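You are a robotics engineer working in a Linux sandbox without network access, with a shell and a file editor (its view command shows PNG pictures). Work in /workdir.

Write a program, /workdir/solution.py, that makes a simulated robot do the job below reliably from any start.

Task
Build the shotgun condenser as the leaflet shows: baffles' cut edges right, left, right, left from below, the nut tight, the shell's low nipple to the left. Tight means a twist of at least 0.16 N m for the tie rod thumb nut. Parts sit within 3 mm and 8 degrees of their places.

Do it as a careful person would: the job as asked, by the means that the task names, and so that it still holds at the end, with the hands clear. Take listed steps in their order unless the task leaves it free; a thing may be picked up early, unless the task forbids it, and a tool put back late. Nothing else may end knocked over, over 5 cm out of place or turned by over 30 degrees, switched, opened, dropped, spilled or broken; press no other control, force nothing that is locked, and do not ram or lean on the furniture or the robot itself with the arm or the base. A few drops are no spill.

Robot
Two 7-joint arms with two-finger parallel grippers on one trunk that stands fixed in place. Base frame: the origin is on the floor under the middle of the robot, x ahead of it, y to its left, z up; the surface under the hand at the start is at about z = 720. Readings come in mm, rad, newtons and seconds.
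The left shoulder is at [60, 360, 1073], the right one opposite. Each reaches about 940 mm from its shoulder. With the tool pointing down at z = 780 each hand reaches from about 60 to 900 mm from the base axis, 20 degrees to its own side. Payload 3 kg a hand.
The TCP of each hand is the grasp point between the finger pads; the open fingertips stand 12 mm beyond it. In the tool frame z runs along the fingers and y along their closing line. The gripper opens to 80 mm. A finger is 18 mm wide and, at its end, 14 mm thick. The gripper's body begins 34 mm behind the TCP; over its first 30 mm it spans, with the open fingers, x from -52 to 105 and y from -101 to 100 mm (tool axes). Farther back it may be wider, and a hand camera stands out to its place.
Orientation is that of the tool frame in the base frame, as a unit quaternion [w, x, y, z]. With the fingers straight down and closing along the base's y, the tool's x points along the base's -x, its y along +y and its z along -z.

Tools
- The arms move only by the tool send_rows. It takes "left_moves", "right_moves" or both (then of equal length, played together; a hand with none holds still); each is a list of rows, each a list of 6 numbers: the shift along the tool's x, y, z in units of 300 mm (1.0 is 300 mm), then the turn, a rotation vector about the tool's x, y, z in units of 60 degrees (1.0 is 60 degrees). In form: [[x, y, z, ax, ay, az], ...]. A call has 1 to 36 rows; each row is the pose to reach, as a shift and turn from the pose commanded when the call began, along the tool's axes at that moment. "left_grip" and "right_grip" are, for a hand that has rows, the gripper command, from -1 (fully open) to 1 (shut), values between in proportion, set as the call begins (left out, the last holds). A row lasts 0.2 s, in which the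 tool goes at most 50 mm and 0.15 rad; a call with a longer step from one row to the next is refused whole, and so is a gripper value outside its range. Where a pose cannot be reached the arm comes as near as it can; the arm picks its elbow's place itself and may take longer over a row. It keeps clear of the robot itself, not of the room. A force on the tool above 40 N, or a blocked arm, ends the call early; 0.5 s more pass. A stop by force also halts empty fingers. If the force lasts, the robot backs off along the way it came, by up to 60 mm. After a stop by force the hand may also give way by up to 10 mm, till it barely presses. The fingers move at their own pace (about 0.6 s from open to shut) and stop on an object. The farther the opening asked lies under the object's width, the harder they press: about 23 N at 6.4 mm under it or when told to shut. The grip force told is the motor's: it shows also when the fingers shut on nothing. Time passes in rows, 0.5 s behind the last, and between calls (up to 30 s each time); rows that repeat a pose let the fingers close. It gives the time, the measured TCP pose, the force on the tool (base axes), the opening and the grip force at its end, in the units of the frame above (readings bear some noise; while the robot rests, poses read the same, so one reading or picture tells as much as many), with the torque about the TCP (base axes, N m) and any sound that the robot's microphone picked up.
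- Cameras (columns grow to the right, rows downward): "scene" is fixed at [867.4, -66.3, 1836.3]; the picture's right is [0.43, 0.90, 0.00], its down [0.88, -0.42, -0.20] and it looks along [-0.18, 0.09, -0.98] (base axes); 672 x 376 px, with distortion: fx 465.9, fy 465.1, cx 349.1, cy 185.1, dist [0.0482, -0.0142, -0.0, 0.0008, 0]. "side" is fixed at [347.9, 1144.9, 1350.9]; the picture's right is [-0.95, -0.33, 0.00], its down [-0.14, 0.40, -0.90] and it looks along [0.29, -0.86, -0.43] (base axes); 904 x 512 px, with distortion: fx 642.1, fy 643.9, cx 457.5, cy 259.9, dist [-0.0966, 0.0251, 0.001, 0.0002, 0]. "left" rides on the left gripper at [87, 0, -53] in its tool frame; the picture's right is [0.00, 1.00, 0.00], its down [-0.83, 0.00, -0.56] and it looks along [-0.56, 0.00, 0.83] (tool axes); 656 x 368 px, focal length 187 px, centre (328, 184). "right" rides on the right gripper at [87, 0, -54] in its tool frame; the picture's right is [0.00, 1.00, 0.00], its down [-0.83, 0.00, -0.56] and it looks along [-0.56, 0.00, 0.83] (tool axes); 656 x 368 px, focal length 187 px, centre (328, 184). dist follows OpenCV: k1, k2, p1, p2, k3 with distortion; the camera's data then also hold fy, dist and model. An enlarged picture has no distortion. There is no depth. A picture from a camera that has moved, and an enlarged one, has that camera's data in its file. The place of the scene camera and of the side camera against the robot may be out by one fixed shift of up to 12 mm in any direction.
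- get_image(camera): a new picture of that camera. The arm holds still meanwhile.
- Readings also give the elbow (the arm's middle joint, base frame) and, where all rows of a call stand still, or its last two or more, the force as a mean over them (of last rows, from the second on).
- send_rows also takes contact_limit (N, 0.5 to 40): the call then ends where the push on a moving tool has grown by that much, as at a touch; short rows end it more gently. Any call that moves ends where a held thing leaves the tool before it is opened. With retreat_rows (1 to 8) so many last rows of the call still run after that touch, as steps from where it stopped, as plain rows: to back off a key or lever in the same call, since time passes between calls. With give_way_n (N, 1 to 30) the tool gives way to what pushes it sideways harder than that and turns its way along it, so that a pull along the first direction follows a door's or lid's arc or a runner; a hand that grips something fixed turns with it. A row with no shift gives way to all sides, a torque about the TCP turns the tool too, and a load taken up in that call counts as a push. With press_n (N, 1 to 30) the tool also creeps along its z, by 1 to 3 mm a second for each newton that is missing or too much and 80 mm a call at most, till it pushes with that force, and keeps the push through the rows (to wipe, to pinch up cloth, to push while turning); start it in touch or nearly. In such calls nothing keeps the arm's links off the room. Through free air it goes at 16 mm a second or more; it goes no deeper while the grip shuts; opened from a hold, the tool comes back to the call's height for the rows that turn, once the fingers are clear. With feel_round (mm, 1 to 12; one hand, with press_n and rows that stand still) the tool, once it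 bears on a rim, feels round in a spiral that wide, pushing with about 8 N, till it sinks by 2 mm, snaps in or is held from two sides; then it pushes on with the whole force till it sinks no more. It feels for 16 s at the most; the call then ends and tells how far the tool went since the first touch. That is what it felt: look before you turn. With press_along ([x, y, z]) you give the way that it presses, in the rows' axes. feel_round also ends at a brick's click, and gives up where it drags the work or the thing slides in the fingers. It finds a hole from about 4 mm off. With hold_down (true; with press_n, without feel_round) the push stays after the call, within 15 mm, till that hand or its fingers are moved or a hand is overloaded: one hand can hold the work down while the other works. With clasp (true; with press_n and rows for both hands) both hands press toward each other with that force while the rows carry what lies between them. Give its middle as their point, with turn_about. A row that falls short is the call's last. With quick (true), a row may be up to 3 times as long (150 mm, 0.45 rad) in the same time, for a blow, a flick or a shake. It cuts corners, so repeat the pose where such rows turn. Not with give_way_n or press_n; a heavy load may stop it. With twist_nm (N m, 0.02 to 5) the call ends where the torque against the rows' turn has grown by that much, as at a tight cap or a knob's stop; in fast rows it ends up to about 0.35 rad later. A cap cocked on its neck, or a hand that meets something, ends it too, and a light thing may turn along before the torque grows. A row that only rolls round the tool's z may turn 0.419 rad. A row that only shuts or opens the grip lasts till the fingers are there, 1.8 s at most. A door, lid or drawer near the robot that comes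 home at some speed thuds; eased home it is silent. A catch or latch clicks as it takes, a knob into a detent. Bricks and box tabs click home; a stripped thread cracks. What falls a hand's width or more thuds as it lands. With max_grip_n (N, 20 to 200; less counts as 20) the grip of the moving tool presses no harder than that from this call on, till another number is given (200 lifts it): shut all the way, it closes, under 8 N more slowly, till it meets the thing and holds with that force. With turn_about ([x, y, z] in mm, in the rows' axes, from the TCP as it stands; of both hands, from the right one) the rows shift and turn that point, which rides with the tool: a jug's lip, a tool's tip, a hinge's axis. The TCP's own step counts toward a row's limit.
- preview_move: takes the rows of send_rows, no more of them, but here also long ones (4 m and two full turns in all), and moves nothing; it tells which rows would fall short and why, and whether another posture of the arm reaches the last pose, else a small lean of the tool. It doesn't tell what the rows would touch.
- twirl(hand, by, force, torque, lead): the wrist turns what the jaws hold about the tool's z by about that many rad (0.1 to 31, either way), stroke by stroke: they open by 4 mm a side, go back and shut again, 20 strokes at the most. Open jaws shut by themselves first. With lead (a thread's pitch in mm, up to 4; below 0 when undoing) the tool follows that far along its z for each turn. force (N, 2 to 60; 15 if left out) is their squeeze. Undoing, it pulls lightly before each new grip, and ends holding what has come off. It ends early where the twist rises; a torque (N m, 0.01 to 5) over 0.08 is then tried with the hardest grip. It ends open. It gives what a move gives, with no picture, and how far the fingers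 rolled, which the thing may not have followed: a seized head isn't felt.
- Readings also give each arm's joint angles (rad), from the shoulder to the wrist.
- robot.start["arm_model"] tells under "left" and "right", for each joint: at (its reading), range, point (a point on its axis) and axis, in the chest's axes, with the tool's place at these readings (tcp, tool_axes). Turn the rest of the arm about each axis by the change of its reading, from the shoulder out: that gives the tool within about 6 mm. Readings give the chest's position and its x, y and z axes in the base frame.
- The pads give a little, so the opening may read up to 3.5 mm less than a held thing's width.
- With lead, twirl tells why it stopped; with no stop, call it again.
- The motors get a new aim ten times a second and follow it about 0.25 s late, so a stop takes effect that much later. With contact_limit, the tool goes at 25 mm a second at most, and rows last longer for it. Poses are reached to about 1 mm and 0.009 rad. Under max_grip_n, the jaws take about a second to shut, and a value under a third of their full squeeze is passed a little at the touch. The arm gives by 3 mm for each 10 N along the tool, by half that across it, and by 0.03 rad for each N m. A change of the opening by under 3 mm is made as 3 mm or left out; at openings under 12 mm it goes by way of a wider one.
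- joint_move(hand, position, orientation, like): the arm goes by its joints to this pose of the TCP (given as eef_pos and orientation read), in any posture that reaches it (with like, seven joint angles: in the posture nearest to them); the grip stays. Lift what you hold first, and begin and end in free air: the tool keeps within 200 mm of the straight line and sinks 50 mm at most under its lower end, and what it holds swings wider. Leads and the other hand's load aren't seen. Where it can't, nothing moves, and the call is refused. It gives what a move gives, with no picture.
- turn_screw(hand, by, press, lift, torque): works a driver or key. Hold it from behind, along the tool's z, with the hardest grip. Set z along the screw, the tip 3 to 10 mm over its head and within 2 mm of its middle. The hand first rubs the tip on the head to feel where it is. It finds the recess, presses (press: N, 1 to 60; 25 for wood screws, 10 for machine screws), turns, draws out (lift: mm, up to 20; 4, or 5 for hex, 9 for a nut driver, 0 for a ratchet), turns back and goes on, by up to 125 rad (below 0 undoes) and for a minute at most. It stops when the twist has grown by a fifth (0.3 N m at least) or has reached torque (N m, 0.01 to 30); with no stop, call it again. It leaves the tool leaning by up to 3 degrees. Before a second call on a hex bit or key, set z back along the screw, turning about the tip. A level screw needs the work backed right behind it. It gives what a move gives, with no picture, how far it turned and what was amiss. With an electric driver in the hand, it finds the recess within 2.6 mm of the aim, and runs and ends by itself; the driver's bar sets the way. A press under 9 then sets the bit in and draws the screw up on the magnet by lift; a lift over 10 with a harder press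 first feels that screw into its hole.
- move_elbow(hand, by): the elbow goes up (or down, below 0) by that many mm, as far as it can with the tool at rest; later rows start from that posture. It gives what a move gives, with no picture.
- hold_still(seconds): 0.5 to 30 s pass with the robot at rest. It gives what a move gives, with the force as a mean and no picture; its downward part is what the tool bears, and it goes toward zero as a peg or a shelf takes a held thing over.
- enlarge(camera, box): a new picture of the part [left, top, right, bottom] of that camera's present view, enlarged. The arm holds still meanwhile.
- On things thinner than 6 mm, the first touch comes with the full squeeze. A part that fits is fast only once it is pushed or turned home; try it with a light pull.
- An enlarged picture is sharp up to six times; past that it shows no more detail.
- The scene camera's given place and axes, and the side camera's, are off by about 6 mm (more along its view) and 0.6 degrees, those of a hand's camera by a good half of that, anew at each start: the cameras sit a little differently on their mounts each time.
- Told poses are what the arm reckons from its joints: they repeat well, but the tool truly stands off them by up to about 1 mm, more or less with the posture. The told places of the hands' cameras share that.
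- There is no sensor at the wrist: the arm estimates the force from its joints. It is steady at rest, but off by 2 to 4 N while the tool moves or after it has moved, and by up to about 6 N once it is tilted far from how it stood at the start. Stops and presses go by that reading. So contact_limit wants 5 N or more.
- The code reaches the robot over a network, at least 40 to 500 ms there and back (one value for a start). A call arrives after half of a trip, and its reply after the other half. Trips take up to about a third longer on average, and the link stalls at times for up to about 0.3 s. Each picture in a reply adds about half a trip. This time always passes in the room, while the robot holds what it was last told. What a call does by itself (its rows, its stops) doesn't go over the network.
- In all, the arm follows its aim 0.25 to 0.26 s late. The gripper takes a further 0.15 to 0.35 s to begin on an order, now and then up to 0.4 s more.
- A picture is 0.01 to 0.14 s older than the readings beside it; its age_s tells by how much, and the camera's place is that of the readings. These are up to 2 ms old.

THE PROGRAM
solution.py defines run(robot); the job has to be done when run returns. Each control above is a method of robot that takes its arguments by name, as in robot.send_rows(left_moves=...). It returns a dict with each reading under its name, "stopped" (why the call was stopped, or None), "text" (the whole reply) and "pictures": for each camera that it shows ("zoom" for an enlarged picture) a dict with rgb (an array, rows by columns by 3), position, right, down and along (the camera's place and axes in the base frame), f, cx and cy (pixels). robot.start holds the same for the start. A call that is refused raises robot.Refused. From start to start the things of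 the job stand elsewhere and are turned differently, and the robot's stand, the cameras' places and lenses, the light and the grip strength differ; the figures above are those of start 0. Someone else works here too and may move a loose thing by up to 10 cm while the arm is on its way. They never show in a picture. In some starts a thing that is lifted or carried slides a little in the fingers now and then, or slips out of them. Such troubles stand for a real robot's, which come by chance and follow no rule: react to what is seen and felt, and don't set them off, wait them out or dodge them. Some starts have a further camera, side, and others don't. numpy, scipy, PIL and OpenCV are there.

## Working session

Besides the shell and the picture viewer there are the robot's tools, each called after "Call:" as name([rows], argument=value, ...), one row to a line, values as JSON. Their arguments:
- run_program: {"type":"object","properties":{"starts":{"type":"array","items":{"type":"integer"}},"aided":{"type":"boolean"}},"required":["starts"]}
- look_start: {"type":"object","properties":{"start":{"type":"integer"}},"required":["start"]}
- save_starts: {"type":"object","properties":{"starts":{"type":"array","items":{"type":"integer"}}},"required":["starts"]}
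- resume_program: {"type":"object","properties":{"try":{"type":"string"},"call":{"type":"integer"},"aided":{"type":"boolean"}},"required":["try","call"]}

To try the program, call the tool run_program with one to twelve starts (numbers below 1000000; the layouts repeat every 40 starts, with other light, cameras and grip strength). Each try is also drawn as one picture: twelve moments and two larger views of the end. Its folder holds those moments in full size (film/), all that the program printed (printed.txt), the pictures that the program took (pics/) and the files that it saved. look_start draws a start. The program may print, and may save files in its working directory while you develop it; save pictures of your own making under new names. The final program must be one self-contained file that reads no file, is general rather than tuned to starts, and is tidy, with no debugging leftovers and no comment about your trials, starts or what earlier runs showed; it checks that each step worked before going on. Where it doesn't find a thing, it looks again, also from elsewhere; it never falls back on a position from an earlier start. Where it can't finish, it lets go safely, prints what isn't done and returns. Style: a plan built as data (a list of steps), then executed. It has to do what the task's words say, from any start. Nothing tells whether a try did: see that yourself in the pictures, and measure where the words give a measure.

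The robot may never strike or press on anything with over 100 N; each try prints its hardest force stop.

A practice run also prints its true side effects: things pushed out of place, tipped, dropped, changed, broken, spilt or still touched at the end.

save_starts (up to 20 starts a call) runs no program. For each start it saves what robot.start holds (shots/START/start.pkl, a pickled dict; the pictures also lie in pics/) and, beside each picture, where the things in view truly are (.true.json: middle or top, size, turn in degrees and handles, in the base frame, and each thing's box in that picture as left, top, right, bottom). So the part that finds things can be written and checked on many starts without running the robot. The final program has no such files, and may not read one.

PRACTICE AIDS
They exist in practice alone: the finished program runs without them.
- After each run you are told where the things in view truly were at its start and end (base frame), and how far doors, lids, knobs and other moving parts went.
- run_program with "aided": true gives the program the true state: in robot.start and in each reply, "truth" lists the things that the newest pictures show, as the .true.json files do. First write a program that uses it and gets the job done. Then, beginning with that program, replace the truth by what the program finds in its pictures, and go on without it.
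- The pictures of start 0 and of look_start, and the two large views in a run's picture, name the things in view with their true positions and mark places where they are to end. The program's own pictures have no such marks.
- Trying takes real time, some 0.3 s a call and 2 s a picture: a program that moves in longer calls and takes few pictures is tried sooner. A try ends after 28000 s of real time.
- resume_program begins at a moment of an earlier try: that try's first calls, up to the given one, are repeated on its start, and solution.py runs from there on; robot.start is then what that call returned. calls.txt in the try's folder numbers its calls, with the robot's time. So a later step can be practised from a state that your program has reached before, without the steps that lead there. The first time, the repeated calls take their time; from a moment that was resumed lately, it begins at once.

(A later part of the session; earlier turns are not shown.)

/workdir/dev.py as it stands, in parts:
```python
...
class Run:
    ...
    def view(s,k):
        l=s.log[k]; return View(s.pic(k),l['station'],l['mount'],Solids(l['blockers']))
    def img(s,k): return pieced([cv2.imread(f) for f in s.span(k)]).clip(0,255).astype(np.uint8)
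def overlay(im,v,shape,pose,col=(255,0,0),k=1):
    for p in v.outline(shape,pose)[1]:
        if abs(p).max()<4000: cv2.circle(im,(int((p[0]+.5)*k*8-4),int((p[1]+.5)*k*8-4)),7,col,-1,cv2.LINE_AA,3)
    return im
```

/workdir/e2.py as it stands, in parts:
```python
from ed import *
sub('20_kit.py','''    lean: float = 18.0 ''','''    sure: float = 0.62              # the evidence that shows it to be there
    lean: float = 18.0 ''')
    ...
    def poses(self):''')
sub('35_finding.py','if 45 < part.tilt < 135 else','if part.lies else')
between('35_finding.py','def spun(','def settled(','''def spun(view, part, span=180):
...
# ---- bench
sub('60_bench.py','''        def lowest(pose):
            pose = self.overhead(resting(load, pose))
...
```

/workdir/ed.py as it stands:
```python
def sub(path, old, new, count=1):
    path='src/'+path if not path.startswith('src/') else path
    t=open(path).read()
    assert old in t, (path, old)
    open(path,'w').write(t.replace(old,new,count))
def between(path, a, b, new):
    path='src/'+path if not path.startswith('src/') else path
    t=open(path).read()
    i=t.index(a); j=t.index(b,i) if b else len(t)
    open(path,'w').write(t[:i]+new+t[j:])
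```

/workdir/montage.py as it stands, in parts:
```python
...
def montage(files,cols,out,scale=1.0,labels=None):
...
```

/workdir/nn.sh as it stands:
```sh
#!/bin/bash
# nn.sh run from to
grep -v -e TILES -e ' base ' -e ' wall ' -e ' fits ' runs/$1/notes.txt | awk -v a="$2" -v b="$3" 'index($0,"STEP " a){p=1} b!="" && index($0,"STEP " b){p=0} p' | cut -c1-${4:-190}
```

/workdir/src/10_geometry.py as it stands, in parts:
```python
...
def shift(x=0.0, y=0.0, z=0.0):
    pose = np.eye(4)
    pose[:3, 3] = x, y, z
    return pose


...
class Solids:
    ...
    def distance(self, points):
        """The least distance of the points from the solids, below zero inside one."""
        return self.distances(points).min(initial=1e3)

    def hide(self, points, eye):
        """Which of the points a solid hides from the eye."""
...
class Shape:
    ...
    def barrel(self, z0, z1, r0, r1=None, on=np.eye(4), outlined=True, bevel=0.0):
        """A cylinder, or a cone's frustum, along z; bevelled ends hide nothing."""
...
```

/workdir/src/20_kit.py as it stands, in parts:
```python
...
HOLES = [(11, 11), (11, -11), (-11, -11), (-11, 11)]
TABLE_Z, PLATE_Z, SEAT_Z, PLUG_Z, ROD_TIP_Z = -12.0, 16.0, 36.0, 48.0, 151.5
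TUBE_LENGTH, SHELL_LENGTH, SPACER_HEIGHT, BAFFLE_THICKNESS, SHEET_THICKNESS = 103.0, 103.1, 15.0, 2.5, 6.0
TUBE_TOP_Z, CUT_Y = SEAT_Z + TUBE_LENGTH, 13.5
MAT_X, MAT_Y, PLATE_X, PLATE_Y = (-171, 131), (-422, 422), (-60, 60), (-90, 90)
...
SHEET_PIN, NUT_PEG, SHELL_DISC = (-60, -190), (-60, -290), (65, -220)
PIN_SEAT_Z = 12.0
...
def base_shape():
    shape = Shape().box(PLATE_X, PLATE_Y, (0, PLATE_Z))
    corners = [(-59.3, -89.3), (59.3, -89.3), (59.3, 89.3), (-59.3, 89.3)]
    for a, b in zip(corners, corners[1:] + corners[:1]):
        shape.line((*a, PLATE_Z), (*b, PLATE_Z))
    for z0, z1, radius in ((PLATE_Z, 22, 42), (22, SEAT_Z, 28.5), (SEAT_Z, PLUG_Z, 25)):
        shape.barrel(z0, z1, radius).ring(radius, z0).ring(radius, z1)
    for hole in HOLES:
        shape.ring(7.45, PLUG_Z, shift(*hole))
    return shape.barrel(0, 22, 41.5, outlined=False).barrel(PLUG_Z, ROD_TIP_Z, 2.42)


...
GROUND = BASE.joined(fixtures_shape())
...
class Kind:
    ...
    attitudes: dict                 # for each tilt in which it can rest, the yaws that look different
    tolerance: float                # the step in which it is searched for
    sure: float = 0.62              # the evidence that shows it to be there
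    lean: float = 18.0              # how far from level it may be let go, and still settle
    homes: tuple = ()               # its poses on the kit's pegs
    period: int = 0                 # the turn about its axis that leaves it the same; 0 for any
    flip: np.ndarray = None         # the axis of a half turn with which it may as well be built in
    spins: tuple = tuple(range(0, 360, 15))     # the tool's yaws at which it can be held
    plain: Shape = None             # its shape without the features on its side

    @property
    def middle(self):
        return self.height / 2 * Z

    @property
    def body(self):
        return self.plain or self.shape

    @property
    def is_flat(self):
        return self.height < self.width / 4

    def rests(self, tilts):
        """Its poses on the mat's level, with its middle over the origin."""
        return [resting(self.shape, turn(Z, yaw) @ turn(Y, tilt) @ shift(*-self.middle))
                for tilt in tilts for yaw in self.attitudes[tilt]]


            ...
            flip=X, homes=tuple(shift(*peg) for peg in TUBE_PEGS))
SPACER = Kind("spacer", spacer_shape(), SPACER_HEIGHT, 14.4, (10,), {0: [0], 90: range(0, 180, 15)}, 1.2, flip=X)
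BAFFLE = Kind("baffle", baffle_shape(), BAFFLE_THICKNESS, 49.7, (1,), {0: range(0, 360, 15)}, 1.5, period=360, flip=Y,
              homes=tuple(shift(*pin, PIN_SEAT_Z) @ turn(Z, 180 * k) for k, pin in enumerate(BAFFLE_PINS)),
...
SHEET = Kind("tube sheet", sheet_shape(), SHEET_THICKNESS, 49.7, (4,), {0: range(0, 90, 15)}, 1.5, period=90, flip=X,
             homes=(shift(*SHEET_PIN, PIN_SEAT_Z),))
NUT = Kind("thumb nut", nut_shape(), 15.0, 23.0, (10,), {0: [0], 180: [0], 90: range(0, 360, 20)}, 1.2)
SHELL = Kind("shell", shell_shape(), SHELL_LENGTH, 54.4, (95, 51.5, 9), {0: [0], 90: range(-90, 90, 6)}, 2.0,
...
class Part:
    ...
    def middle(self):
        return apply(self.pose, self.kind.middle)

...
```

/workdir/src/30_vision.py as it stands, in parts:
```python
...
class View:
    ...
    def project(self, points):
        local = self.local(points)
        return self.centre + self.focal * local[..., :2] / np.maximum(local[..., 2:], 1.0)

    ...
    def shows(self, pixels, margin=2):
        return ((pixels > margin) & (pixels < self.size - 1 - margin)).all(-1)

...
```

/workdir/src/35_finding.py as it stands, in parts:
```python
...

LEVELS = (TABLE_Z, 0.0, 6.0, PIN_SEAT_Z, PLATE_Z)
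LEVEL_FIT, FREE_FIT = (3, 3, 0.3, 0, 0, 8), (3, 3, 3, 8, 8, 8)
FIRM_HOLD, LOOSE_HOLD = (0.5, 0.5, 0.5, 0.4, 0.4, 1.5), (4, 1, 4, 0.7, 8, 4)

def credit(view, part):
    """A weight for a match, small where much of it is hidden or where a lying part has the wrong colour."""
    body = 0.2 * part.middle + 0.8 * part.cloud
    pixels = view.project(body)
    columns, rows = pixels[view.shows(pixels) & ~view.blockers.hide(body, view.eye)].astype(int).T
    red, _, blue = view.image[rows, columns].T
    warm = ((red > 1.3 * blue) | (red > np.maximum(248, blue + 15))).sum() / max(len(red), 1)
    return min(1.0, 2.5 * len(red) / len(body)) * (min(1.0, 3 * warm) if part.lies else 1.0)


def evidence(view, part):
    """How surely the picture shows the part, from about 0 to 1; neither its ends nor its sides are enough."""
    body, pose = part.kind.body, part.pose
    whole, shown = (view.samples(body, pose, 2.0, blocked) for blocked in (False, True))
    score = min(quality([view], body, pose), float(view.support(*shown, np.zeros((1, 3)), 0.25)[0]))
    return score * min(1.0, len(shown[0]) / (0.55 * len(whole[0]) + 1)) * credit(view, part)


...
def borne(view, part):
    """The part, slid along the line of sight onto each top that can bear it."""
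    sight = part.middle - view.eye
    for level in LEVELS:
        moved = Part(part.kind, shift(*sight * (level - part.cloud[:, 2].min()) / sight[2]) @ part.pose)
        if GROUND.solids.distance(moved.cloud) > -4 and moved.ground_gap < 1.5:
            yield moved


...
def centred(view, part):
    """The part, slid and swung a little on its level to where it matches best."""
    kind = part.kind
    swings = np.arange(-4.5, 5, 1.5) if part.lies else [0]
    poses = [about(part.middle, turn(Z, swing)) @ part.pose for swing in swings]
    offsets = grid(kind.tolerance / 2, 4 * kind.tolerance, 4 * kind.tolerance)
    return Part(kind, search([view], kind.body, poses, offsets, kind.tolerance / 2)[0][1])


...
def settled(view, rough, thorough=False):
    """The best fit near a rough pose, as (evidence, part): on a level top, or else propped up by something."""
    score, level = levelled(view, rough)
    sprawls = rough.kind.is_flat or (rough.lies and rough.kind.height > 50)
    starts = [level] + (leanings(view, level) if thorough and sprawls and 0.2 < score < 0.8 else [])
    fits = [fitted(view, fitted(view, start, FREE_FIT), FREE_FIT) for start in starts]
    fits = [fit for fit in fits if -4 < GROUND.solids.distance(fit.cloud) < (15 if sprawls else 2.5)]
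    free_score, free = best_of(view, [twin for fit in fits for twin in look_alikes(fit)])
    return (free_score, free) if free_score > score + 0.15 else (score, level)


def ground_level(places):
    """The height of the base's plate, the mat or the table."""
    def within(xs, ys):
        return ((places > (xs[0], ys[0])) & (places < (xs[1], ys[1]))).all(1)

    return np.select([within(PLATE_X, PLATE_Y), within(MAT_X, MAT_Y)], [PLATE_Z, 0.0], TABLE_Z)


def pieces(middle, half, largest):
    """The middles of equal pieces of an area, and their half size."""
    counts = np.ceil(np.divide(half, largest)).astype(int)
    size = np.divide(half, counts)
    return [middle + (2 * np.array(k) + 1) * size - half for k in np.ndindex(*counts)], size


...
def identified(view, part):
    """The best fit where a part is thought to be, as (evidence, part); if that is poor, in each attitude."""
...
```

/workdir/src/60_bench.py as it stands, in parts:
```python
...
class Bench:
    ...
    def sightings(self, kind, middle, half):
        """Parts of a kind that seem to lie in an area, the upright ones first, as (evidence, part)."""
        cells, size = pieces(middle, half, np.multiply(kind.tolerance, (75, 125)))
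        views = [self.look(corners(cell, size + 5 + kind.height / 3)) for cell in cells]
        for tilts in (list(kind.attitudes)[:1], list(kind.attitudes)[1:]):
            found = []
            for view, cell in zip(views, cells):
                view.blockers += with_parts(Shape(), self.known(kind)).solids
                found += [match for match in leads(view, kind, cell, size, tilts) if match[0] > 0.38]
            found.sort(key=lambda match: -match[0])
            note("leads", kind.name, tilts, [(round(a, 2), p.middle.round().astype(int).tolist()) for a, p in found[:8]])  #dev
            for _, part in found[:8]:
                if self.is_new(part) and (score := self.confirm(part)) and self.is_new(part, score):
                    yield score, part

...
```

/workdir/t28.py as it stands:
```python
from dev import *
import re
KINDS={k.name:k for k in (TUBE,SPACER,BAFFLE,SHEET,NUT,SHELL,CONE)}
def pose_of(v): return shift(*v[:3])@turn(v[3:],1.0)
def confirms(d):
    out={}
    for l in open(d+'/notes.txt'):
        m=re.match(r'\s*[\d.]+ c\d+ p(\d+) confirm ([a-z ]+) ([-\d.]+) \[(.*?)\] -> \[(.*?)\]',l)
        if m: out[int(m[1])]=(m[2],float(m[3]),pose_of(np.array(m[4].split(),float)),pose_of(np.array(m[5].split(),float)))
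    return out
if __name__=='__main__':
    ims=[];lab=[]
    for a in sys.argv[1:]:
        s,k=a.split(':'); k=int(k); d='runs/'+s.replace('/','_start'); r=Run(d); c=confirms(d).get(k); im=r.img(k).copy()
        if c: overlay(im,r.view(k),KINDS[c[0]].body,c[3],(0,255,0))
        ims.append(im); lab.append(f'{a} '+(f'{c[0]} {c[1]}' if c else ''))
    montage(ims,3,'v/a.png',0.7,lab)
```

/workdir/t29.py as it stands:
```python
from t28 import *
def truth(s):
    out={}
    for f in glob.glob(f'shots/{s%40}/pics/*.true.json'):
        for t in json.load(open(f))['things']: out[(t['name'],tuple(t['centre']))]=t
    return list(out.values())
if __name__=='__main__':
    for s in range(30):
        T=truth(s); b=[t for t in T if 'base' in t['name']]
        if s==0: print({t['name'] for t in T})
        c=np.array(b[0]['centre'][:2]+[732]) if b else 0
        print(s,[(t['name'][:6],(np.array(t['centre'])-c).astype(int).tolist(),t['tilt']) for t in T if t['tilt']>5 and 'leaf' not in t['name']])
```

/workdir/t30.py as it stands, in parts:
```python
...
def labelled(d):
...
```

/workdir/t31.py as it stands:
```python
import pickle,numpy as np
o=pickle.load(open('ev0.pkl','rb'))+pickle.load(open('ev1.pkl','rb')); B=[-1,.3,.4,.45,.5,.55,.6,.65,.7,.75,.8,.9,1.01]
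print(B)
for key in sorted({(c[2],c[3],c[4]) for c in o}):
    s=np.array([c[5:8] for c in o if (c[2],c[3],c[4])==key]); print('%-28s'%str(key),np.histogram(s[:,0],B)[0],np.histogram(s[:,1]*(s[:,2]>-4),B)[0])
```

View /workdir/v/a.png

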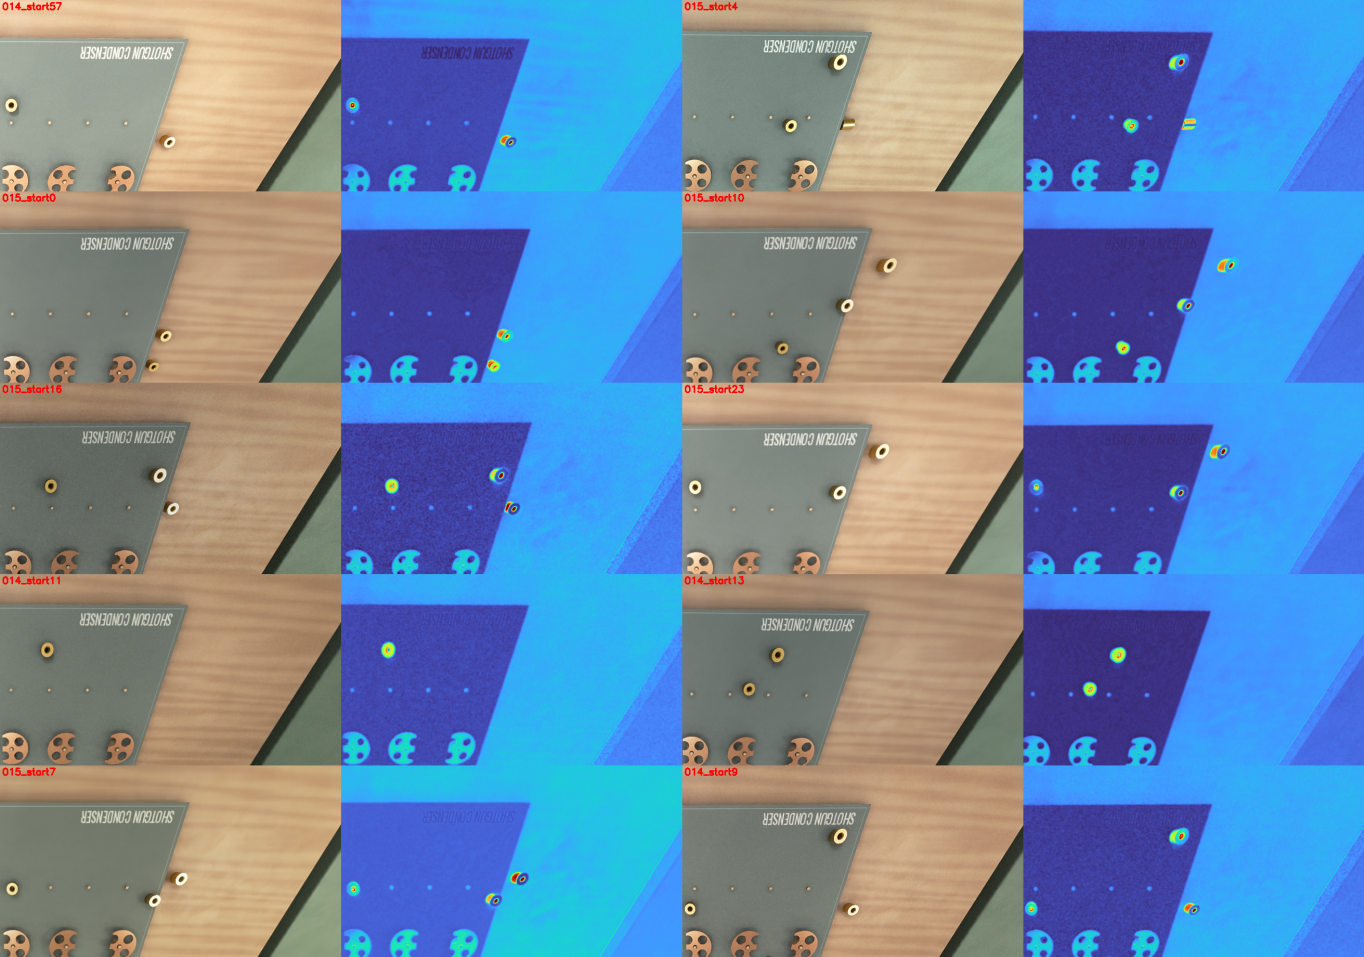

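```bash
cd /workdir && cat > t36.py <<'EOF'
from t30 import *
rows=[]
for d in sorted(glob.glob('runs/01[2345]_start*')):
    try: r,L=labelled(d)
    except Exception as e: print(d,e); continue
    seen=set()
    for k,(c,real) in L.items():
        p=Part(KINDS[c[0]],c[3]); key=(c[0],tuple((c[3][:3,3]/8).round()),real,round(c[1],1))
        if c[0] not in ('spacer','thumb nut') or c[1]<0.45 or key in seen or k>=len(r.log): continue
        if not p.lies and c[0]=='spacer': continue
        if GROUND.solids.distance(p.cloud)<-4: continue
        seen.add(key)
        try: v=r.view(k)
        except Exception: continue
        body=0.2*p.middle+0.8*p.cloud; px=v.project(body); cs,rs=px[v.shows(px)&~v.blockers.hide(body,v.eye)].astype(int).T
        if len(cs)<8: continue
        R,G,B=v.image[rs,cs].T; b=(G-B)/(G+B+20)
        rows.append((c[0],bool(p.lies),real or c[1]>0.8,d[5:],k,c[1],np.percentile(b,[50,67,80]),evidence(v,p)))
for key in sorted({x[:3] for x in rows}):
    s=np.array([x[6] for x in rows if x[:3]==key]); print(key,len(s),'67th pct:',np.percentile(s[:,1],[0,5,25,50,75,95,100]))
print([(x[3],x[4],x[5],round(x[6][1],2),round(x[7],2)) for x in rows if x[0]=='spacer' and x[2] and x[6][1]<0.27])
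EOF
python3 t36.py
```

```text
('spacer', True, False) 127 67th pct: [0.04 0.08 0.11 0.12 0.15 0.43 0.46]
('spacer', True, True) 17 67th pct: [0.29 0.29 0.31 0.33 0.37 0.41 0.42]
('thumb nut', False, False) 4 67th pct: [0.14 0.14 0.16 0.23 0.3  0.32 0.32]
('thumb nut', False, True) 65 67th pct: [0.12 0.2  0.29 0.3  0.31 0.32 0.34]
('thumb nut', True, False) 11 67th pct: [0.09 0.09 0.09 0.12 0.12 0.13 0.13]
[]
```

```bash
cd /workdir && python3 - <<'EOF'
from ed import *
between('35_finding.py','def credit(view, part):','def evidence','''def credit(view, part):
    """A weight for a match, small where much of it is hidden or where a lying part has the wrong colour."""
    body = 0.2 * part.middle + 0.8 * part.cloud
    pixels = view.project(body)
    columns, rows = pixels[view.shows(pixels) & ~view.blockers.hide(body, view.eye)].astype(int).T
    red, green, blue = view.image[rows, columns].T
    tinted = green > 1.53 * blue + 5 if part.kind.brass else (red > 1.3 * blue) | (red > np.maximum(248, blue + 15))
    return min(1.0, 2.5 * len(red) / len(body)) * (min(1.0, 3 * tinted.sum() / max(len(red), 1)) if part.lies else 1.0)


''')
sub('35_finding.py','''    swings = np.arange(-4.5, 5, 1.5) if part.lies else [0]
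''','''    swings = [0] if not part.lies else np.arange(-4.5, 5, 1.5) if kind.is_long else range(-90, 90, 6)
''')
sub('35_finding.py','(rough.lies and rough.kind.height > 50)','(rough.lies and rough.kind.is_long)')
sub('20_kit.py','''    plain: Shape = None             # its shape without the features on its side
''','''    plain: Shape = None             # its shape without the features on its side
    brass: bool = False             # else it is copper
''')
sub('20_kit.py','''    def rests(self, tilts):''','''    @property
    def is_long(self):
        return self.height > 50

    def rests(self, tilts):''')
sub('20_kit.py','''{0: [0], 90: range(0, 180, 15)}, 1.2, flip=X)''','''{0: [0], 90: range(0, 180, 15)}, 1.2,
              sure=0.66, flip=X, brass=True)''')
sub('20_kit.py','''homes=(shift(*SHEET_PIN, PIN_SEAT_Z),))''','''homes=(shift(*SHEET_PIN, PIN_SEAT_Z),), brass=True)''')
sub('20_kit.py','''90: range(0, 360, 20)}, 1.2)''','''90: range(0, 360, 20)}, 1.2, brass=True)''')
EOF
(python3 t32.py spacer 015/4 015/0 015/1 > o1.txt & python3 t32.py spacer 014/57 012/19 012/21 > o2.txt; wait); cat o1.txt o2.txt
```

```text
015_start4 spacer 5 11s  | 0.91#3 0.91#3 0.91#2 0.90#1 0.90#1 0.87#4 0.44g 0.43g 0.41g | 0.80#0L 0.75#0L 0.57#0L 0.53g 0.50g 0.50#2 0.50g 0.49#4 0.43g 0.42g
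015_start4 spacer 5 10s  | 0.64#2 0.64#3 | 0.66#0L 0.66#0L 0.66#0L 0.64#0L 0.52#0L 0.48g 0.47g 0.44#3 0.39#3
015_start0 spacer 5 12s  | 0.92#2 0.91#0 0.90#4 0.89#1 0.89#1 0.89#3 0.89#3 0.60[-27,-20,24] 0.48g 0.41g | 0.60[-53,426,7] 0.53g 0.48#2 0.47g 0.47g 0.45g 0.44g 0.43g 0.41g 0.40#3
015_start1 spacer 5 12s  | 0.93#3 0.93#3 0.91#1 0.88#0 0.85#4 0.51g 0.47g 0.44g 0.39g | 0.65[17,429,7] 0.65[17,429,7] 0.47#1 0.46#0 0.45#0 0.44#0 0.44g 0.44#0 0.42g 0.42#1
014_start57 spacer 5 12s  | 0.96#3 0.95#3 0.91#1 0.88#4 0.84#0 0.49g 0.48g 0.46g 0.46g 0.44g | 0.64#1 0.63#2L 0.62#2L 0.62#2L 0.59#1 0.57#0 0.56#1 0.50#0 0.49#0 0.49g
014_start57 spacer 5 11s  | 0.38g | 0.66[69,429,7] 0.61#3 0.53#3 0.53#3 0.47g 0.47g 0.46g 0.45#0 0.44#2L 0.41g
014_start57 spacer 5 13s  | 0.69[-59,422,8] 0.49g 0.49g 0.45g 0.44g 0.42g 0.39g 0.38#4 | 0.68#0 0.56#1 0.50#1 0.48g 0.47g 0.46g 0.45g 0.45g 0.40g
012_start19 spacer 5 12s  | 0.94#1 0.93#4 0.90#2 0.90#2 0.89#3 0.51g 0.50g 0.50g 0.44g 0.41g | 0.67#0L 0.67#0L 0.51#1 0.50g 0.49#1 0.49#2 0.49#2 0.48g 0.47#1 0.43#4
012_start21 spacer 5 12s  | 0.98#1 0.91#3 0.89#4 0.88#0 0.88#0 0.48g 0.47g 0.45g 0.43g 0.38g | 0.72#2L 0.72#2L 0.71#2L 0.71#2L 0.58#1 0.56#1 0.56#1 0.51g 0.50g 0.47g
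```

```bash
cd /workdir && python3 - <<'EOF'
from ed import *
sub('35_finding.py','''        if GROUND.solids.distance(moved.cloud) > -4 and moved.ground_gap < 1.5:
''','''        foot = np.array([[*moved.middle[:2], level]])
        if GROUND.solids.distance(moved.cloud) > -4 and GROUND.solids.distance(foot) < 3.5:
''')
EOF
for d in runs/01[2345]_start*; do awk -v d=$d '/ STEP /{s=$5" "$6} /convey/{n=NF-4} /MISHAP.*left the tool/{r=$8; getline; printf "%s %s row %s/%s %s %s %s\n", substr(d,6), s, r, n, $5,$6,$7}' $d/notes.txt; done | sed 's/\.00//g' | awk '{printf "%s; ", $0} END{print ""}'
```

```text
012_start0 thumb nut row 9/ thumb nut [0]; 012_start1 baffle 4, row 6/ baffle 0.09 [0.0; 012_start23 tube 1 row 8/ tube 0.87 [80.0; 012_start6 tube 3 row 6/ tube 0.14 [80.0; 013_start0 spacer 5 row 13/ spacer [0] [(0.55,; 013_start0 spacer 5 row 4/ spacer [0] [(0.94,; 013_start1 spacer 3 row 13/ spacer [0] [(0.98,; 013_start1 shell, low row 17/ shell [0] [(0.45,; 013_start10 thumb nut row 7/ thumb nut [0]; 013_start10 shell, low row 11/ shell [0] []; 013_start10 shell, low row 8/ shell [0] []; 013_start10 shell, low row 19/ shell [0] []; 013_start10 shell, low row 10/ shell [0] [(0.61,; 013_start16 tube 1 row 6/ tube 0.83 [80.0; 013_start16 spacer 4 row 9/ spacer [0] [(0.9,; 013_start16 cone  row 12/ cone [0] []; 013_start23 spacer 2 row 10/ spacer [0] [(0.97,; 013_start23 spacer 5 row 7/ spacer [0] [(0.52,; 013_start4 tube 1 row 9/ tube 0.76 [80.0; 013_start4 baffle 4, row 9/ baffle [0] [(0.97,; 013_start4 cone  row 14/ cone [0] []; 014_start14 baffle 2, row 8/12 [2 225 45]; 014_start56 baffle 1, row 11/10 [-1 110 97]; 015_start0 baffle 4, row 11/12 [-1 158 48]; 015_start1 tube 3 row 7/10 [73 180 98]; 015_start10 spacer 5 row 10/7 [-74 -19 134]; 015_start14 tube 1 row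 8/20 [65 298 100]; 015_start14 tube 4 row 10/9 [29 141 99]; 015_start14 cone  row 8/16 [-36 -349 58]; 015_start16 thumb nut row 7/18 [-68 -368 28]; 015_start4 tube 3 row 7/16 [79 359 98]; 015_start4 baffle 4, row 8/12 [2 231 42]; 015_start6 spacer 4 row 10/16 [-41 277 41]; 015_start6 thumb nut row 9/15 [-34 -310 53]; 015_start7 spacer 3 row 11/14 [-29 124 54]; 
```

```bash
cd /workdir && ./nn.sh 015_start3 "tube 4" "" 170 | grep -v -e leads -e "confirm tube 0.[0-5]" -e "confirm tube -" | head -30
```

```text
 412.2 c221 p113 STEP tube 4
 418.1 c231 p122 confirm tube 0.84 [-141.7 214.1 0.0 -0.0 -0.0 0.0] -> [-141.5 214.3 0.0 -0.0 -0.0 0.0]
 418.1 c232 p123 confirm tube 0.82 [-141.6 214.2 0.0 -0.0 -0.0 -0.0] -> [-141.5 214.3 0.0 -0.0 -0.0 -0.0]
 418.1 c235 p126 confirm tube 0.62 [-95.9 174.8 0.0 -0.0 0.0 -0.0] -> [-81.7 165.7 1.7 -5.3 -7.8 -0.0]
 472.1 c252 p136 confirm baffle 0.97 [0.9 135.0 12.0 -0.0 -0.0 0.2] -> [0.1 135.4 12.0 -0.0 -0.0 0.0]
 472.1 c253 p137 confirm baffle 0.97 [0.1 214.9 12.0 0.0 0.0 -180.0] -> [0.4 215.1 12.0 0.0 0.0 -177.2]
 472.1 c254 p138 confirm baffle 0.9 [-0.1 374.8 12.0 0.0 0.0 -179.8] -> [-0.1 374.9 12.0 0.0 0.0 -179.8]
 472.1 c255 p139 confirm spacer 0.99 [-141.7 215.1 0.0 -0.0 -0.0 -0.0] -> [-141.7 215.0 0.0 -0.0 -0.0 -0.0]
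 472.1 c256 p140 confirm spacer 0.94 [-123.9 255.1 0.0 0.0 -0.0 -0.0] -> [-123.8 254.9 0.0 0.0 -0.0 -0.0]
 472.1 c257 p141 confirm spacer 0.9 [-79.8 162.4 0.0 -0.0 -0.0 0.0] -> [-79.8 162.3 0.0 -0.0 -0.0 0.0]
 472.1 c258 p142 confirm spacer 0.9 [-142.0 398.4 0.0 0.0 0.0 -0.0] -> [-141.9 398.4 0.0 0.0 -0.0 -0.0]
 472.1 c259 p143 confirm spacer 0.88 [-96.9 107.7 0.0 0.0 -0.0 0.0] -> [-97.7 108.4 0.0 0.0 -0.0 0.0]
 472.1 c260 p144 confirm baffle 0.93 [45.0 135.0 0.0 0.0 0.0 75.0] -> [46.2 134.4 0.0 -0.0 -0.0 75.1]
 472.1 c260 p144 REVIEW moved []
 550.8 c295 p176 confirm tube 0.77 [25.8 24.3 16.0 0.0 0.0 0.0] -> [25.7 24.6 16.0 -0.0 -0.0 -0.0]
 684.9 c347 p221 confirm tube 0.68 [-73.1 -203.0 0.0 -0.0 -0.0 -0.0] -> [-63.0 -211.4 1.5 4.2 -5.6 -0.0]
 712.5 c357 p230 confirm tube 0.62 [-63.0 -211.4 1.5 4.2 -5.6 -0.0] -> [-57.7 -204.8 6.6 14.7 -14.8 2.2]
 945.5 c446 p304 MISHAP no tube is to be seen
 983.4 c458 p313 confirm tube 0.83 [-141.6 214.0 0.0 -0.0 -0.0 -0.0] -> [-141.4 214.4 0.0 -0.0 -0.0 -0.0]
 983.4 c459 p314 confirm tube 0.84 [-141.6 214.2 0.0 -0.0 -0.0 0.0] -> [-141.4 214.4 0.0 -0.0 -0.0 -0.0]
1028.0 c475 p325 confirm baffle 0.96 [0.1 135.4 12.0 -0.0 -0.0 0.0] -> [0.2 135.4 12.0 -0.0 -0.0 -0.2]
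1028.0 c476 p326 confirm baffle 0.97 [0.4 215.1 12.0 0.0 0.0 -177.2] -> [0.5 215.1 12.0 0.0 0.0 -177.2]
1028.0 c477 p327 confirm baffle 0.9 [-0.1 374.9 12.0 0.0 0.0 -179.8] -> [-0.1 375.0 12.0 0.0 0.0 -179.8]
1028.0 c478 p328 confirm spacer 0.99 [-141.7 215.0 0.0 -0.0 -0.0 -0.0] -> [-141.7 215.0 0.0 -0.0 -0.0 -0.0]
1028.0 c479 p329 confirm spacer 0.94 [-123.8 254.9 0.0 0.0 -0.0 -0.0] -> [-123.8 254.9 0.0 0.0 -0.0 -0.0]
1028.0 c480 p330 confirm spacer 0.91 [-79.8 162.3 0.0 -0.0 -0.0 0.0] -> [-79.7 162.2 0.0 -0.0 -0.0 0.0]
1028.0 c481 p331 confirm spacer 0.9 [-141.9 398.4 0.0 0.0 -0.0 -0.0] -> [-141.9 398.4 0.0 0.0 -0.0 -0.0]
1028.0 c482 p332 confirm spacer 0.89 [-97.7 108.4 0.0 0.0 -0.0 0.0] -> [-97.6 108.4 0.0 -0.0 -0.0 -0.0]
1028.0 c483 p333 confirm baffle 0.92 [46.2 134.4 0.0 -0.0 -0.0 75.1] -> [46.2 134.5 0.0 -0.0 -0.0 75.1]
1028.0 c483 p333 REVIEW moved []
```

```bash
cd /workdir && ./nn.sh 015_start3 "tube 1" "tube 4" 190 | grep -v -e leads -e "confirm" -e convey | head -60
```

```text
  70.8 c58 p39 STEP tube 1
  70.8 c58 p39 choose 8.51 left [79.2 300.2 0.0 -0.0 -0.0 -0.0] pick [-15.00 0.00 -0.00] hold [0.00 0.00 101.00] 0 open 24.7 drop [-120.00 -0.00 0.00] [11.00 11.00 36.00] seat 0
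  90.2 c62 p40 gap 11.9 27.3
  96.6 c66 p41 miss [-0.49 -1.59 110.18] [-0.32 -0.36 0.27]
 101.2 c70 p42 miss [-1.38 0.00 -0.06] [0.06 0.24 -0.29]
 106.7 c71 p42 SHORT [12.1 11.2 134.6 -155.7 -90.0 -0.2] [11.8 11.8 137.6 -155.6 -90.0 -0.2] 0 [0.23, 0.918, 0.588, 1.344, -0.541, 1.042, -1.185]
 106.7 c71 p42 lowered 0.49 [0.1, 1.5, 4.2]
 106.7 c73 p43 still held 0.85
 111.1 c78 p44 seat 0.86[0.1 0.1 -0.1 0.0 0.0 0.0] 0.86[0.1 0.1 -0.1 0.0 0.0 0.0]
 111.1 c78 p44 STEP tube 2
 111.1 c78 p44 choose 13.98 left [79.3 240.4 0.0 0.0 -0.0 -0.0] pick [-15.00 0.00 0.00] hold [2.90 -0.80 101.00] 0 open 24.7 drop [-45.00 -0.00 0.00] [11.00 -11.00 36.00] seat 0
 129.7 c82 p45 gap 11.9 26.8
 133.7 c84 p45 INJECT row 7 of 21
 133.7 c84 p45 MISHAP injected drop
 133.7 c84 p45 AT [37.00 213.00 100.00] low 48
 172.2 c104 p61 choose 14.13 left [79.2 360.0 0.0 -0.0 -0.0 0.0] pick [-15.00 0.00 -0.00] hold [2.90 -0.80 101.00] 0 open 24.7 drop [-45.00 -0.00 0.00] [11.00 -11.00 36.00] seat 0
 188.2 c108 p62 gap 11.9 27.1
 194.5 c112 p63 miss [-1.86 0.01 110.97] [0.06 0.27 0.09]
 198.7 c116 p64 miss [1.17 -0.84 0.49] [-0.12 -0.17 0.09]
 204.2 c117 p64 lowered 0.22 [-1.5, 0.0, 6.8]
 204.2 c119 p65 still held 0.86
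 209.2 c124 p66 seat 0.86[0.1 0.0 -0.0 -0.0 -0.1 0.0] 0.86[0.1 0.0 -0.0 -0.0 -0.1 0.0]
 209.2 c124 p66 STEP tube 3
 209.2 c124 p66 choose 8.19 left [79.4 180.5 0.0 0.0 -0.0 0.0] pick [-30.00 0.00 0.00] hold [0.00 0.00 101.00] 0 open 24.7 drop [30.00 -0.00 0.00] [-11.00 -11.00 36.00] seat 0
 220.6 c128 p67 gap 12.2 26.9
 227.1 c130 p67 TOLD send_rows ['heard: thud']
 227.1 c130 p67 INJECT row 17 of 19
 227.1 c130 p67 MISHAP injected drop
 227.1 c130 p67 AT [-11.00 -11.00 217.00] low 166
 230.5 c134 p68 seat 0.13[-0.0 -0.0 0.3 -0.0 -0.0 -0.0] 0.13[-0.0 -0.0 2.2 -0.1 -0.1 -0.0]
 236.3 c138 p69 seat -0.01[-0.0 -0.1 0.1 0.2 -0.6 0.0] 0.02[0.0 -0.1 1.6 -0.5 -0.6 -0.0]
 241.9 c142 p70 seat 0.28[0.1 0.2 -0.7 -0.2 1.9 0.0] 0.31[0.4 0.2 -1.4 -0.5 1.4 0.0]
 241.9 c142 p70 MISHAP the tube is not on its seat
 263.9 c154 p78 REVIEW moved []
 331.1 c186 p104 UNCOVER
 331.1 c186 p104 choose 33.28 left [0.0 294.9 12.0 0.0 -0.0 0.3] pick [-75.00 -0.00 0.00] hold [0.00 0.00 10.50] 0 open 61.7 drop [-0.00 -18.00 -0.00] [44.60 135.00 7.70] upright 18
 364.1 c190 p105 gap 49.0 27.1
 369.1 c193 p106 miss [-1.02 0.48 85.25] [-0.29 -0.66 -0.05]
 372.5 c196 p107 miss [0.07 0.33 -0.12] [0.01 -0.10 0.40]
 376.1 c197 p107 lowered -2.5 [-1.6, -1.5, 3.7]
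 376.1 c199 p108 still held 0.49
 380.3 c201 p108 choose 88.14 left [-38.2 260.6 6.2 -10.0 89.6 10.0] pick [13.00 -35.00 -0.00] hold [-10.90 -0.00 97.90] 55 open 24.7 drop [-0.00 55.00 -0.00] [-11.00 -11.00 36.00] seat 0
 392.2 c205 p109 gap 11.5 26.7
 397.9 c209 p110 miss [0.70 -0.73 110.17] [0.34 0.04 -0.21]
 402.1 c213 p111 miss [0.44 -0.22 0.87] [-0.16 0.02 0.28]
 407.6 c214 p111 lowered 0.1 [-2.1, -0.2, 7.1]
 407.6 c216 p112 still held 0.87
 412.2 c221 p113 seat 0.71[0.1 0.3 0.2 0.1 -0.1 0.0] 0.71[0.1 0.3 0.2 0.1 -0.0 0.0]
```

```bash
cd /workdir && python3 - <<'EOF'
from ed import *
sub('20_kit.py','''TABLE_Z, PLATE_Z, SEAT_Z, PLUG_Z, ROD_TIP_Z = -12.0, 16.0, 36.0, 48.0, 151.5
''','''TABLE_Z, PLATE_Z, FLANGE_Z, SEAT_Z, PLUG_Z, ROD_TIP_Z = -12.0, 16.0, 22.0, 36.0, 48.0, 151.5
FLANGE_RADIUS, PLUG_RADIUS = 42.0, 25.0
''')
sub('20_kit.py','''((PLATE_Z, 22, 42), (22, SEAT_Z, 28.5), (SEAT_Z, PLUG_Z, 25)):''','''((PLATE_Z, FLANGE_Z, FLANGE_RADIUS), (FLANGE_Z, SEAT_Z, 28.5), (SEAT_Z, PLUG_Z, PLUG_RADIUS)):''')
sub('20_kit.py','''shape.barrel(0, 22, 41.5, outlined=False)''','''shape.barrel(0, FLANGE_Z, FLANGE_RADIUS - 0.5, outlined=False)''')
sub('35_finding.py','''PIN_SEAT_Z, PLATE_Z)
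''','''PIN_SEAT_Z, PLATE_Z, FLANGE_Z, PLUG_Z)
''')
between('35_finding.py','def ground_level','def pieces','''def ground_level(places):
    """The height of the base, the mat or the table."""
    def within(xs, ys):
        return ((places > (xs[0], ys[0])) & (places < (xs[1], ys[1]))).all(1)

    radii = np.hypot(*places.T)
    return np.select([radii < PLUG_RADIUS, radii < FLANGE_RADIUS, within(PLATE_X, PLATE_Y), within(MAT_X, MAT_Y)],
                     [PLUG_Z, FLANGE_Z, PLATE_Z, 0.0], TABLE_Z)


''')
sub('60_bench.py','np.multiply(kind.tolerance, (75, 125))','np.multiply(kind.tolerance, (55, 95))')
EOF
cat > t37.py <<'EOF'
"""re-run identified on recorded confirm cases"""
from t30 import *
if __name__=='__main__':
    out=[]; todo=[]
    for d in sorted(glob.glob('runs/01[45]_start*')):
        r,L=labelled(d); seen=set(); real=[(c[0],Part(KINDS[c[0]],c[3]).middle) for c,ok in L.values() if ok]
        for k,(c,ok) in L.items():
            key=(c[0],tuple((c[2][:3,3]/10).round()),round(c[1],1))
            if c[1]<(0.55 if c[0]=='tube' else 0.45) or c[1]>0.86 or key in seen or k>=len(r.log) or (ok and c[1]>0.8 and k%4): continue
            seen.add(key); todo.append((d,r,k,c,ok,real))
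    print(len(todo))
    for d,r,k,c,ok,real in todo[int(sys.argv[1])::2]:
        try: v=r.view(k)
        except Exception: continue
        s,p=identified(v,Part(KINDS[c[0]],c[2])); now=any(n==c[0] and np.linalg.norm(q-p.middle)<7 for n,q in real)
        out.append((d,k,c[0],bool(p.lies),now,c[1],s,0,ok,p.pose))
    pickle.dump(out,open(f'ev{sys.argv[1]}.pkl','wb'))
EOF
time (python3 t37.py 0 & python3 t37.py 1; wait); python3 t31.py; cat > t38.py <<'EOF'
import pickle
o=pickle.load(open('/workdir/ev0.pkl','rb'))+pickle.load(open('/workdir/ev1.pkl','rb'))
f=lambda c:f"{c[0][5:].replace('_start','/')}:{c[1]}({c[2][:3]}{'L' if c[3] else ''} {c[5]}>{c[6]:.2f})"
sure=lambda c:{'spacer':.66,'shell':.5}.get(c[2],.62)
print('real lost',*[f(c) for c in o if c[8] and (c[6]<sure(c) or not c[4])])
print('ghost kept',*[f(c) for c in o if not c[4] and c[6]>=sure(c) and c[2]!='thumb nut'])
EOF
python3 t38.py
```

```text
509
509
[-1, 0.3, 0.4, 0.45, 0.5, 0.55, 0.6, 0.65, 0.7, 0.75, 0.8, 0.9, 1.01]
('baffle', False, False)     [0 0 0 1 1 1 0 0 0 0 0 0] [0 0 0 1 0 1 0 0 0 1 0 0]
('baffle', False, True)      [ 0  0  0  1  1  2  0  0  3 26 19  0] [ 2  0  0  0  0  0  0  0  5 27 15  3]
('cone', False, True)        [0 0 0 0 0 0 0 0 5 9 4 0] [0 0 0 0 0 0 0 1 8 6 3 0]
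('cone', True, False)        [0 0 0 1 0 0 0 0 0 0 0 0] [0 1 0 0 0 0 0 0 0 0 0 0]
('shell', False, False)      [0 0 0 1 0 0 0 0 0 0 0 0] [0 1 0 0 0 0 0 0 0 0 0 0]
('shell', False, True)       [ 0  0  0  0  0  1  0  2  9 13  5  0] [ 0  0  0  0  0  0  0  1 11 13  5  0]
('shell', True, True)        [0 0 0 0 0 0 1 2 1 2 0 0] [0 0 0 0 0 0 1 2 0 3 0 0]
('spacer', False, False)     [ 0  0  0 28 18 18  5  1  0  0  0  0] [20 13 15 10  4  5  2  1  0  0  0  0]
('spacer', False, True)      [0 0 0 0 1 0 0 0 0 0 4 0] [0 0 0 0 1 0 0 0 0 1 3 0]
('spacer', True, False)      [ 0  0  0 19 13  9 16 10 25 24 13  0] [61 38 12  7  3  0  0  0  3  1  4  0]
('spacer', True, True)       [0 0 0 0 1 0 2 4 1 3 0 0] [0 0 1 0 0 0 0 6 0 3 1 0]
('thumb nut', False, False)  [0 0 0 0 0 0 1 1 0 0 9 0] [2 0 0 0 0 0 0 0 0 5 4 0]
('thumb nut', False, True)   [0 0 0 0 0 0 0 0 0 2 7 0] [0 0 0 0 0 0 0 0 0 3 6 0]
('thumb nut', True, False)   [0 0 0 5 1 2 1 0 0 0 0 0] [9 0 0 0 0 0 0 0 0 0 0 0]
('tube', False, False)       [ 0  0  0  0  0 14 11  4  2  3  4  0] [1 3 0 6 5 5 2 4 6 5 1 0]
('tube', False, True)        [ 0  0  0  0  0  0  1  0  0  4 23  0] [ 0  0  0  0  0  0  0  1  1 10 16  0]
('tube', True, False)        [ 0  0  0  0  0 31 10  6  5  4  1  0] [ 4  5  2  7 11 13  2  6  5  1  1  0]
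('tube', True, True)         [0 0 0 0 0 0 8 4 3 9 3 0] [ 0  0  1  0  1  0  4  5  2 13  1  0]
('tube sheet', False, False) [0 0 0 2 0 1 0 0 0 0 0 0] [2 1 0 0 0 0 0 0 0 0 0 0]
('tube sheet', False, True)  [0 0 0 0 0 0 0 0 0 0 1 0] [0 0 0 0 0 0 0 0 0 0 0 1]
real lost 014/7:55(tubL 0.61>0.62) 014/7:73(tubL 0.67>0.55) 014/7:177(baf 0.79>0.12) 015/2:150(baf 0.77>0.29) 014/6:80(tubL 0.61>0.61) 015/2:63(spa 0.51>0.51)
ghost kept 014/14:114(baf 0.52>0.78) 014/2:129(tubL 0.73>0.69) 014/2:559(tub 0.85>0.74) 014/2:841(tubL 0.68>0.62) 014/2:1146(tub 0.58>0.65) 014/2:1323(tubL 0.75>0.71) 014/3:61(tub 0.68>0.71) 014/3:151(tub 0.76>0.73) 014/3:195(tubL 0.61>0.70) 014/3:275(tubL 0.79>0.79) 014/3:687(tub 0.64>0.66) 014/3:936(tubL 0.82>0.81) 014/7:152(spa 0.66>0.66) 015/3:72(tub 0.58>0.76) 015/3:167(tub 0.55>0.75) 015/3:370(tub 0.8>0.80) 015/3:409(tub 0.58>0.63) 015/6:146(spaL 0.81>0.81) 015/6:149(spaL 0.83>0.83) 015/7:291(spaL 0.6>0.71) 014/2:114(tub 0.61>0.71) 014/2:219(tub 0.69>0.65) 014/2:240(tubL 0.55>0.70) 014/2:1101(tubL 0.76>0.73) 014/3:73(tub 0.82>0.74) 014/3:115(tubL 0.66>0.68) 014/3:121(tubL 0.66>0.67) 014/3:140(tubL 0.68>0.71) 014/3:164(tubL 0.68>0.68) 014/3:242(tubL 0.69>0.70) 014/3:318(tubL 0.71>0.73) 014/3:851(tub 0.72>0.76) 015/3:91(tub 0.82>0.76) 015/3:126(tub 0.62>0.66) 015/3:176(tub 0.77>0.83) 015/3:221(tub 0.68>0.66) 015/3:360(tub 0.56>0.74) 015/6:130(spaL 0.49>0.74) 015/6:133(spaL 0.5>0.75) 015/6:142(spaL 0.85>0.85) 015/6:150(spaL 0.81>0.81) 015/7:167(spaL 0.55>0.71)
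real	4m20.371s
user	8m29.287s
sys	0m1.703s
```

```bash
cd /workdir && cat > t39.py <<'EOF'
from t28 import *
o=pickle.load(open('ev0.pkl','rb'))+pickle.load(open('ev1.pkl','rb')); ims=[];lab=[]
for a in sys.argv[1:]:
    s,k=a.split(':'); k=int(k); d='runs/'+s.replace('/','_start'); r=Run(d); c=[c for c in o if c[0]==d and c[1]==k][0]; im=r.img(k).copy()
    overlay(im,r.view(k),KINDS[c[2]].body,c[9],(0,255,0)); ims.append(im); lab.append(f'{a} {c[2]} {c[6]:.2f} '+str(Part(KINDS[c[2]],c[9]).middle.round().astype(int)))
montage(ims,4,'v/a.png',0.54,lab)
EOF
python3 t39.py 014/7:177 015/2:150 014/14:114 014/7:73 015/6:146 015/7:291 015/6:130 015/7:167 015/3:167 015/3:176 015/3:370 015/3:72 014/2:129 014/3:275 014/3:936 014/3:318
```

```text
(no output)
```

View /workdir/v/a.png

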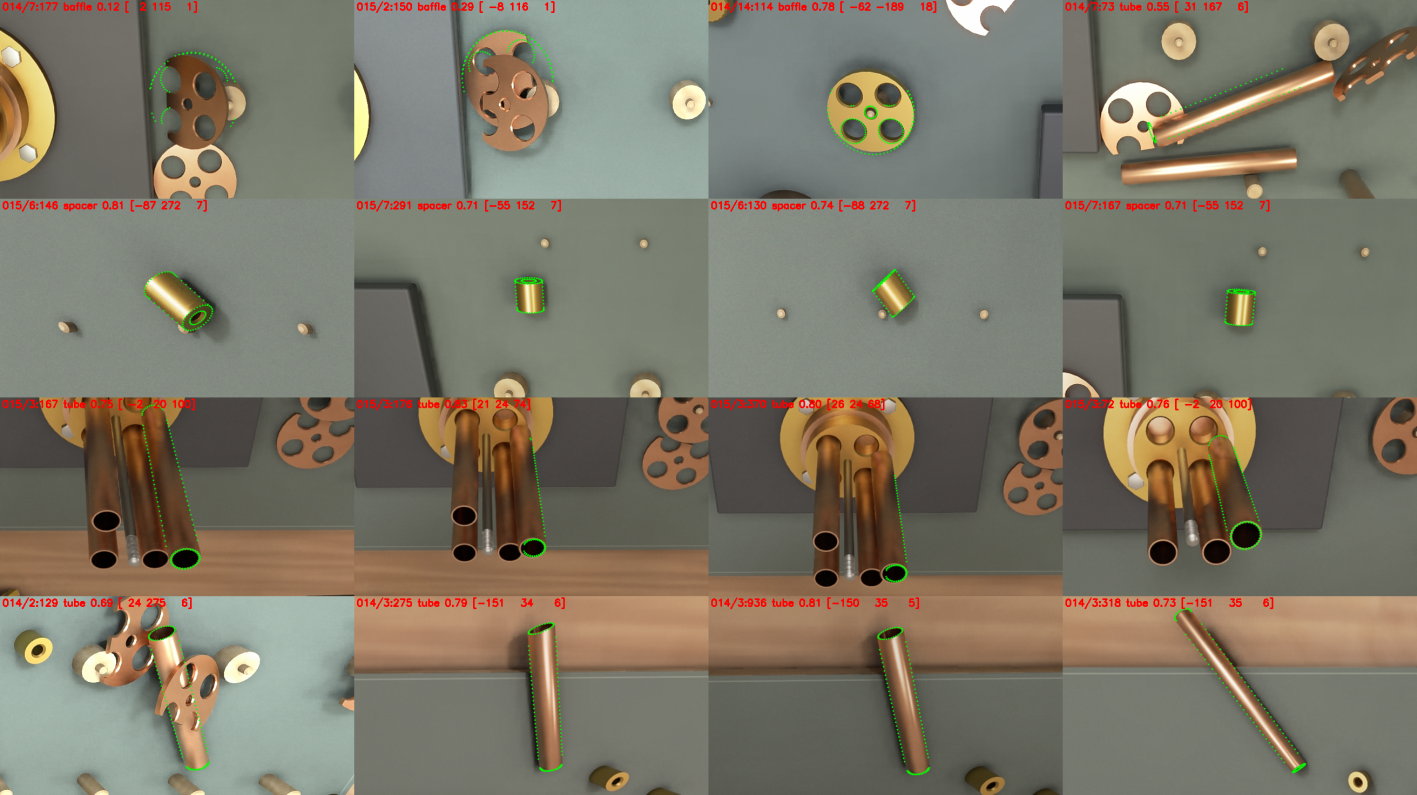

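```bash
cd /workdir && cat > t40.py <<'EOF'
from t30 import *
rows=[]
for d in sorted(glob.glob('runs/01[45]_start*')):
    r,L=labelled(d); seen=set()
    for k,(c,real) in L.items():
        p=Part(KINDS[c[0]],c[3]); key=(c[0],tuple((c[3][:3,3]/8).round()),round(c[1],1))
        if c[0] not in ('baffle','tube sheet') or c[1]<0.7 or key in seen or k>=len(r.log): continue
        seen.add(key); v=r.view(k)
        body=0.2*p.middle+0.8*p.cloud; px=v.project(body); cs,rs=px[v.shows(px)&~v.blockers.hide(body,v.eye)].astype(int).T
        if len(cs)<8: continue
        R,G,B=v.image[rs,cs].T
        rows.append((c[0],d[5:],k,np.mean(G>1.53*B+5),np.mean((G-B>1.5*(R-G))&(G>B+25)&(R>G)),np.mean((G-B<1.2*(R-G))&(R>B+25))))
for key in ('baffle','tube sheet'):
    s=np.array([x[3:] for x in rows if x[0]==key]); print(key,len(s)); print(np.percentile(s,[0,5,25,50,75,95,99,100],axis=0).T)
EOF
python3 t40.py
```

```text
baffle 231
[[0.   0.   0.   0.   0.02 0.18 0.36 0.44]
 [0.   0.   0.   0.   0.   0.21 0.37 0.46]
 [0.04 0.22 0.57 0.71 0.73 0.78 0.85 0.92]]
tube sheet 43
[[0.1  0.1  0.11 0.17 0.79 0.8  0.8  0.8 ]
 [0.04 0.13 0.39 0.54 0.66 0.77 0.79 0.79]
 [0.   0.   0.   0.   0.02 0.08 0.13 0.14]]
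```

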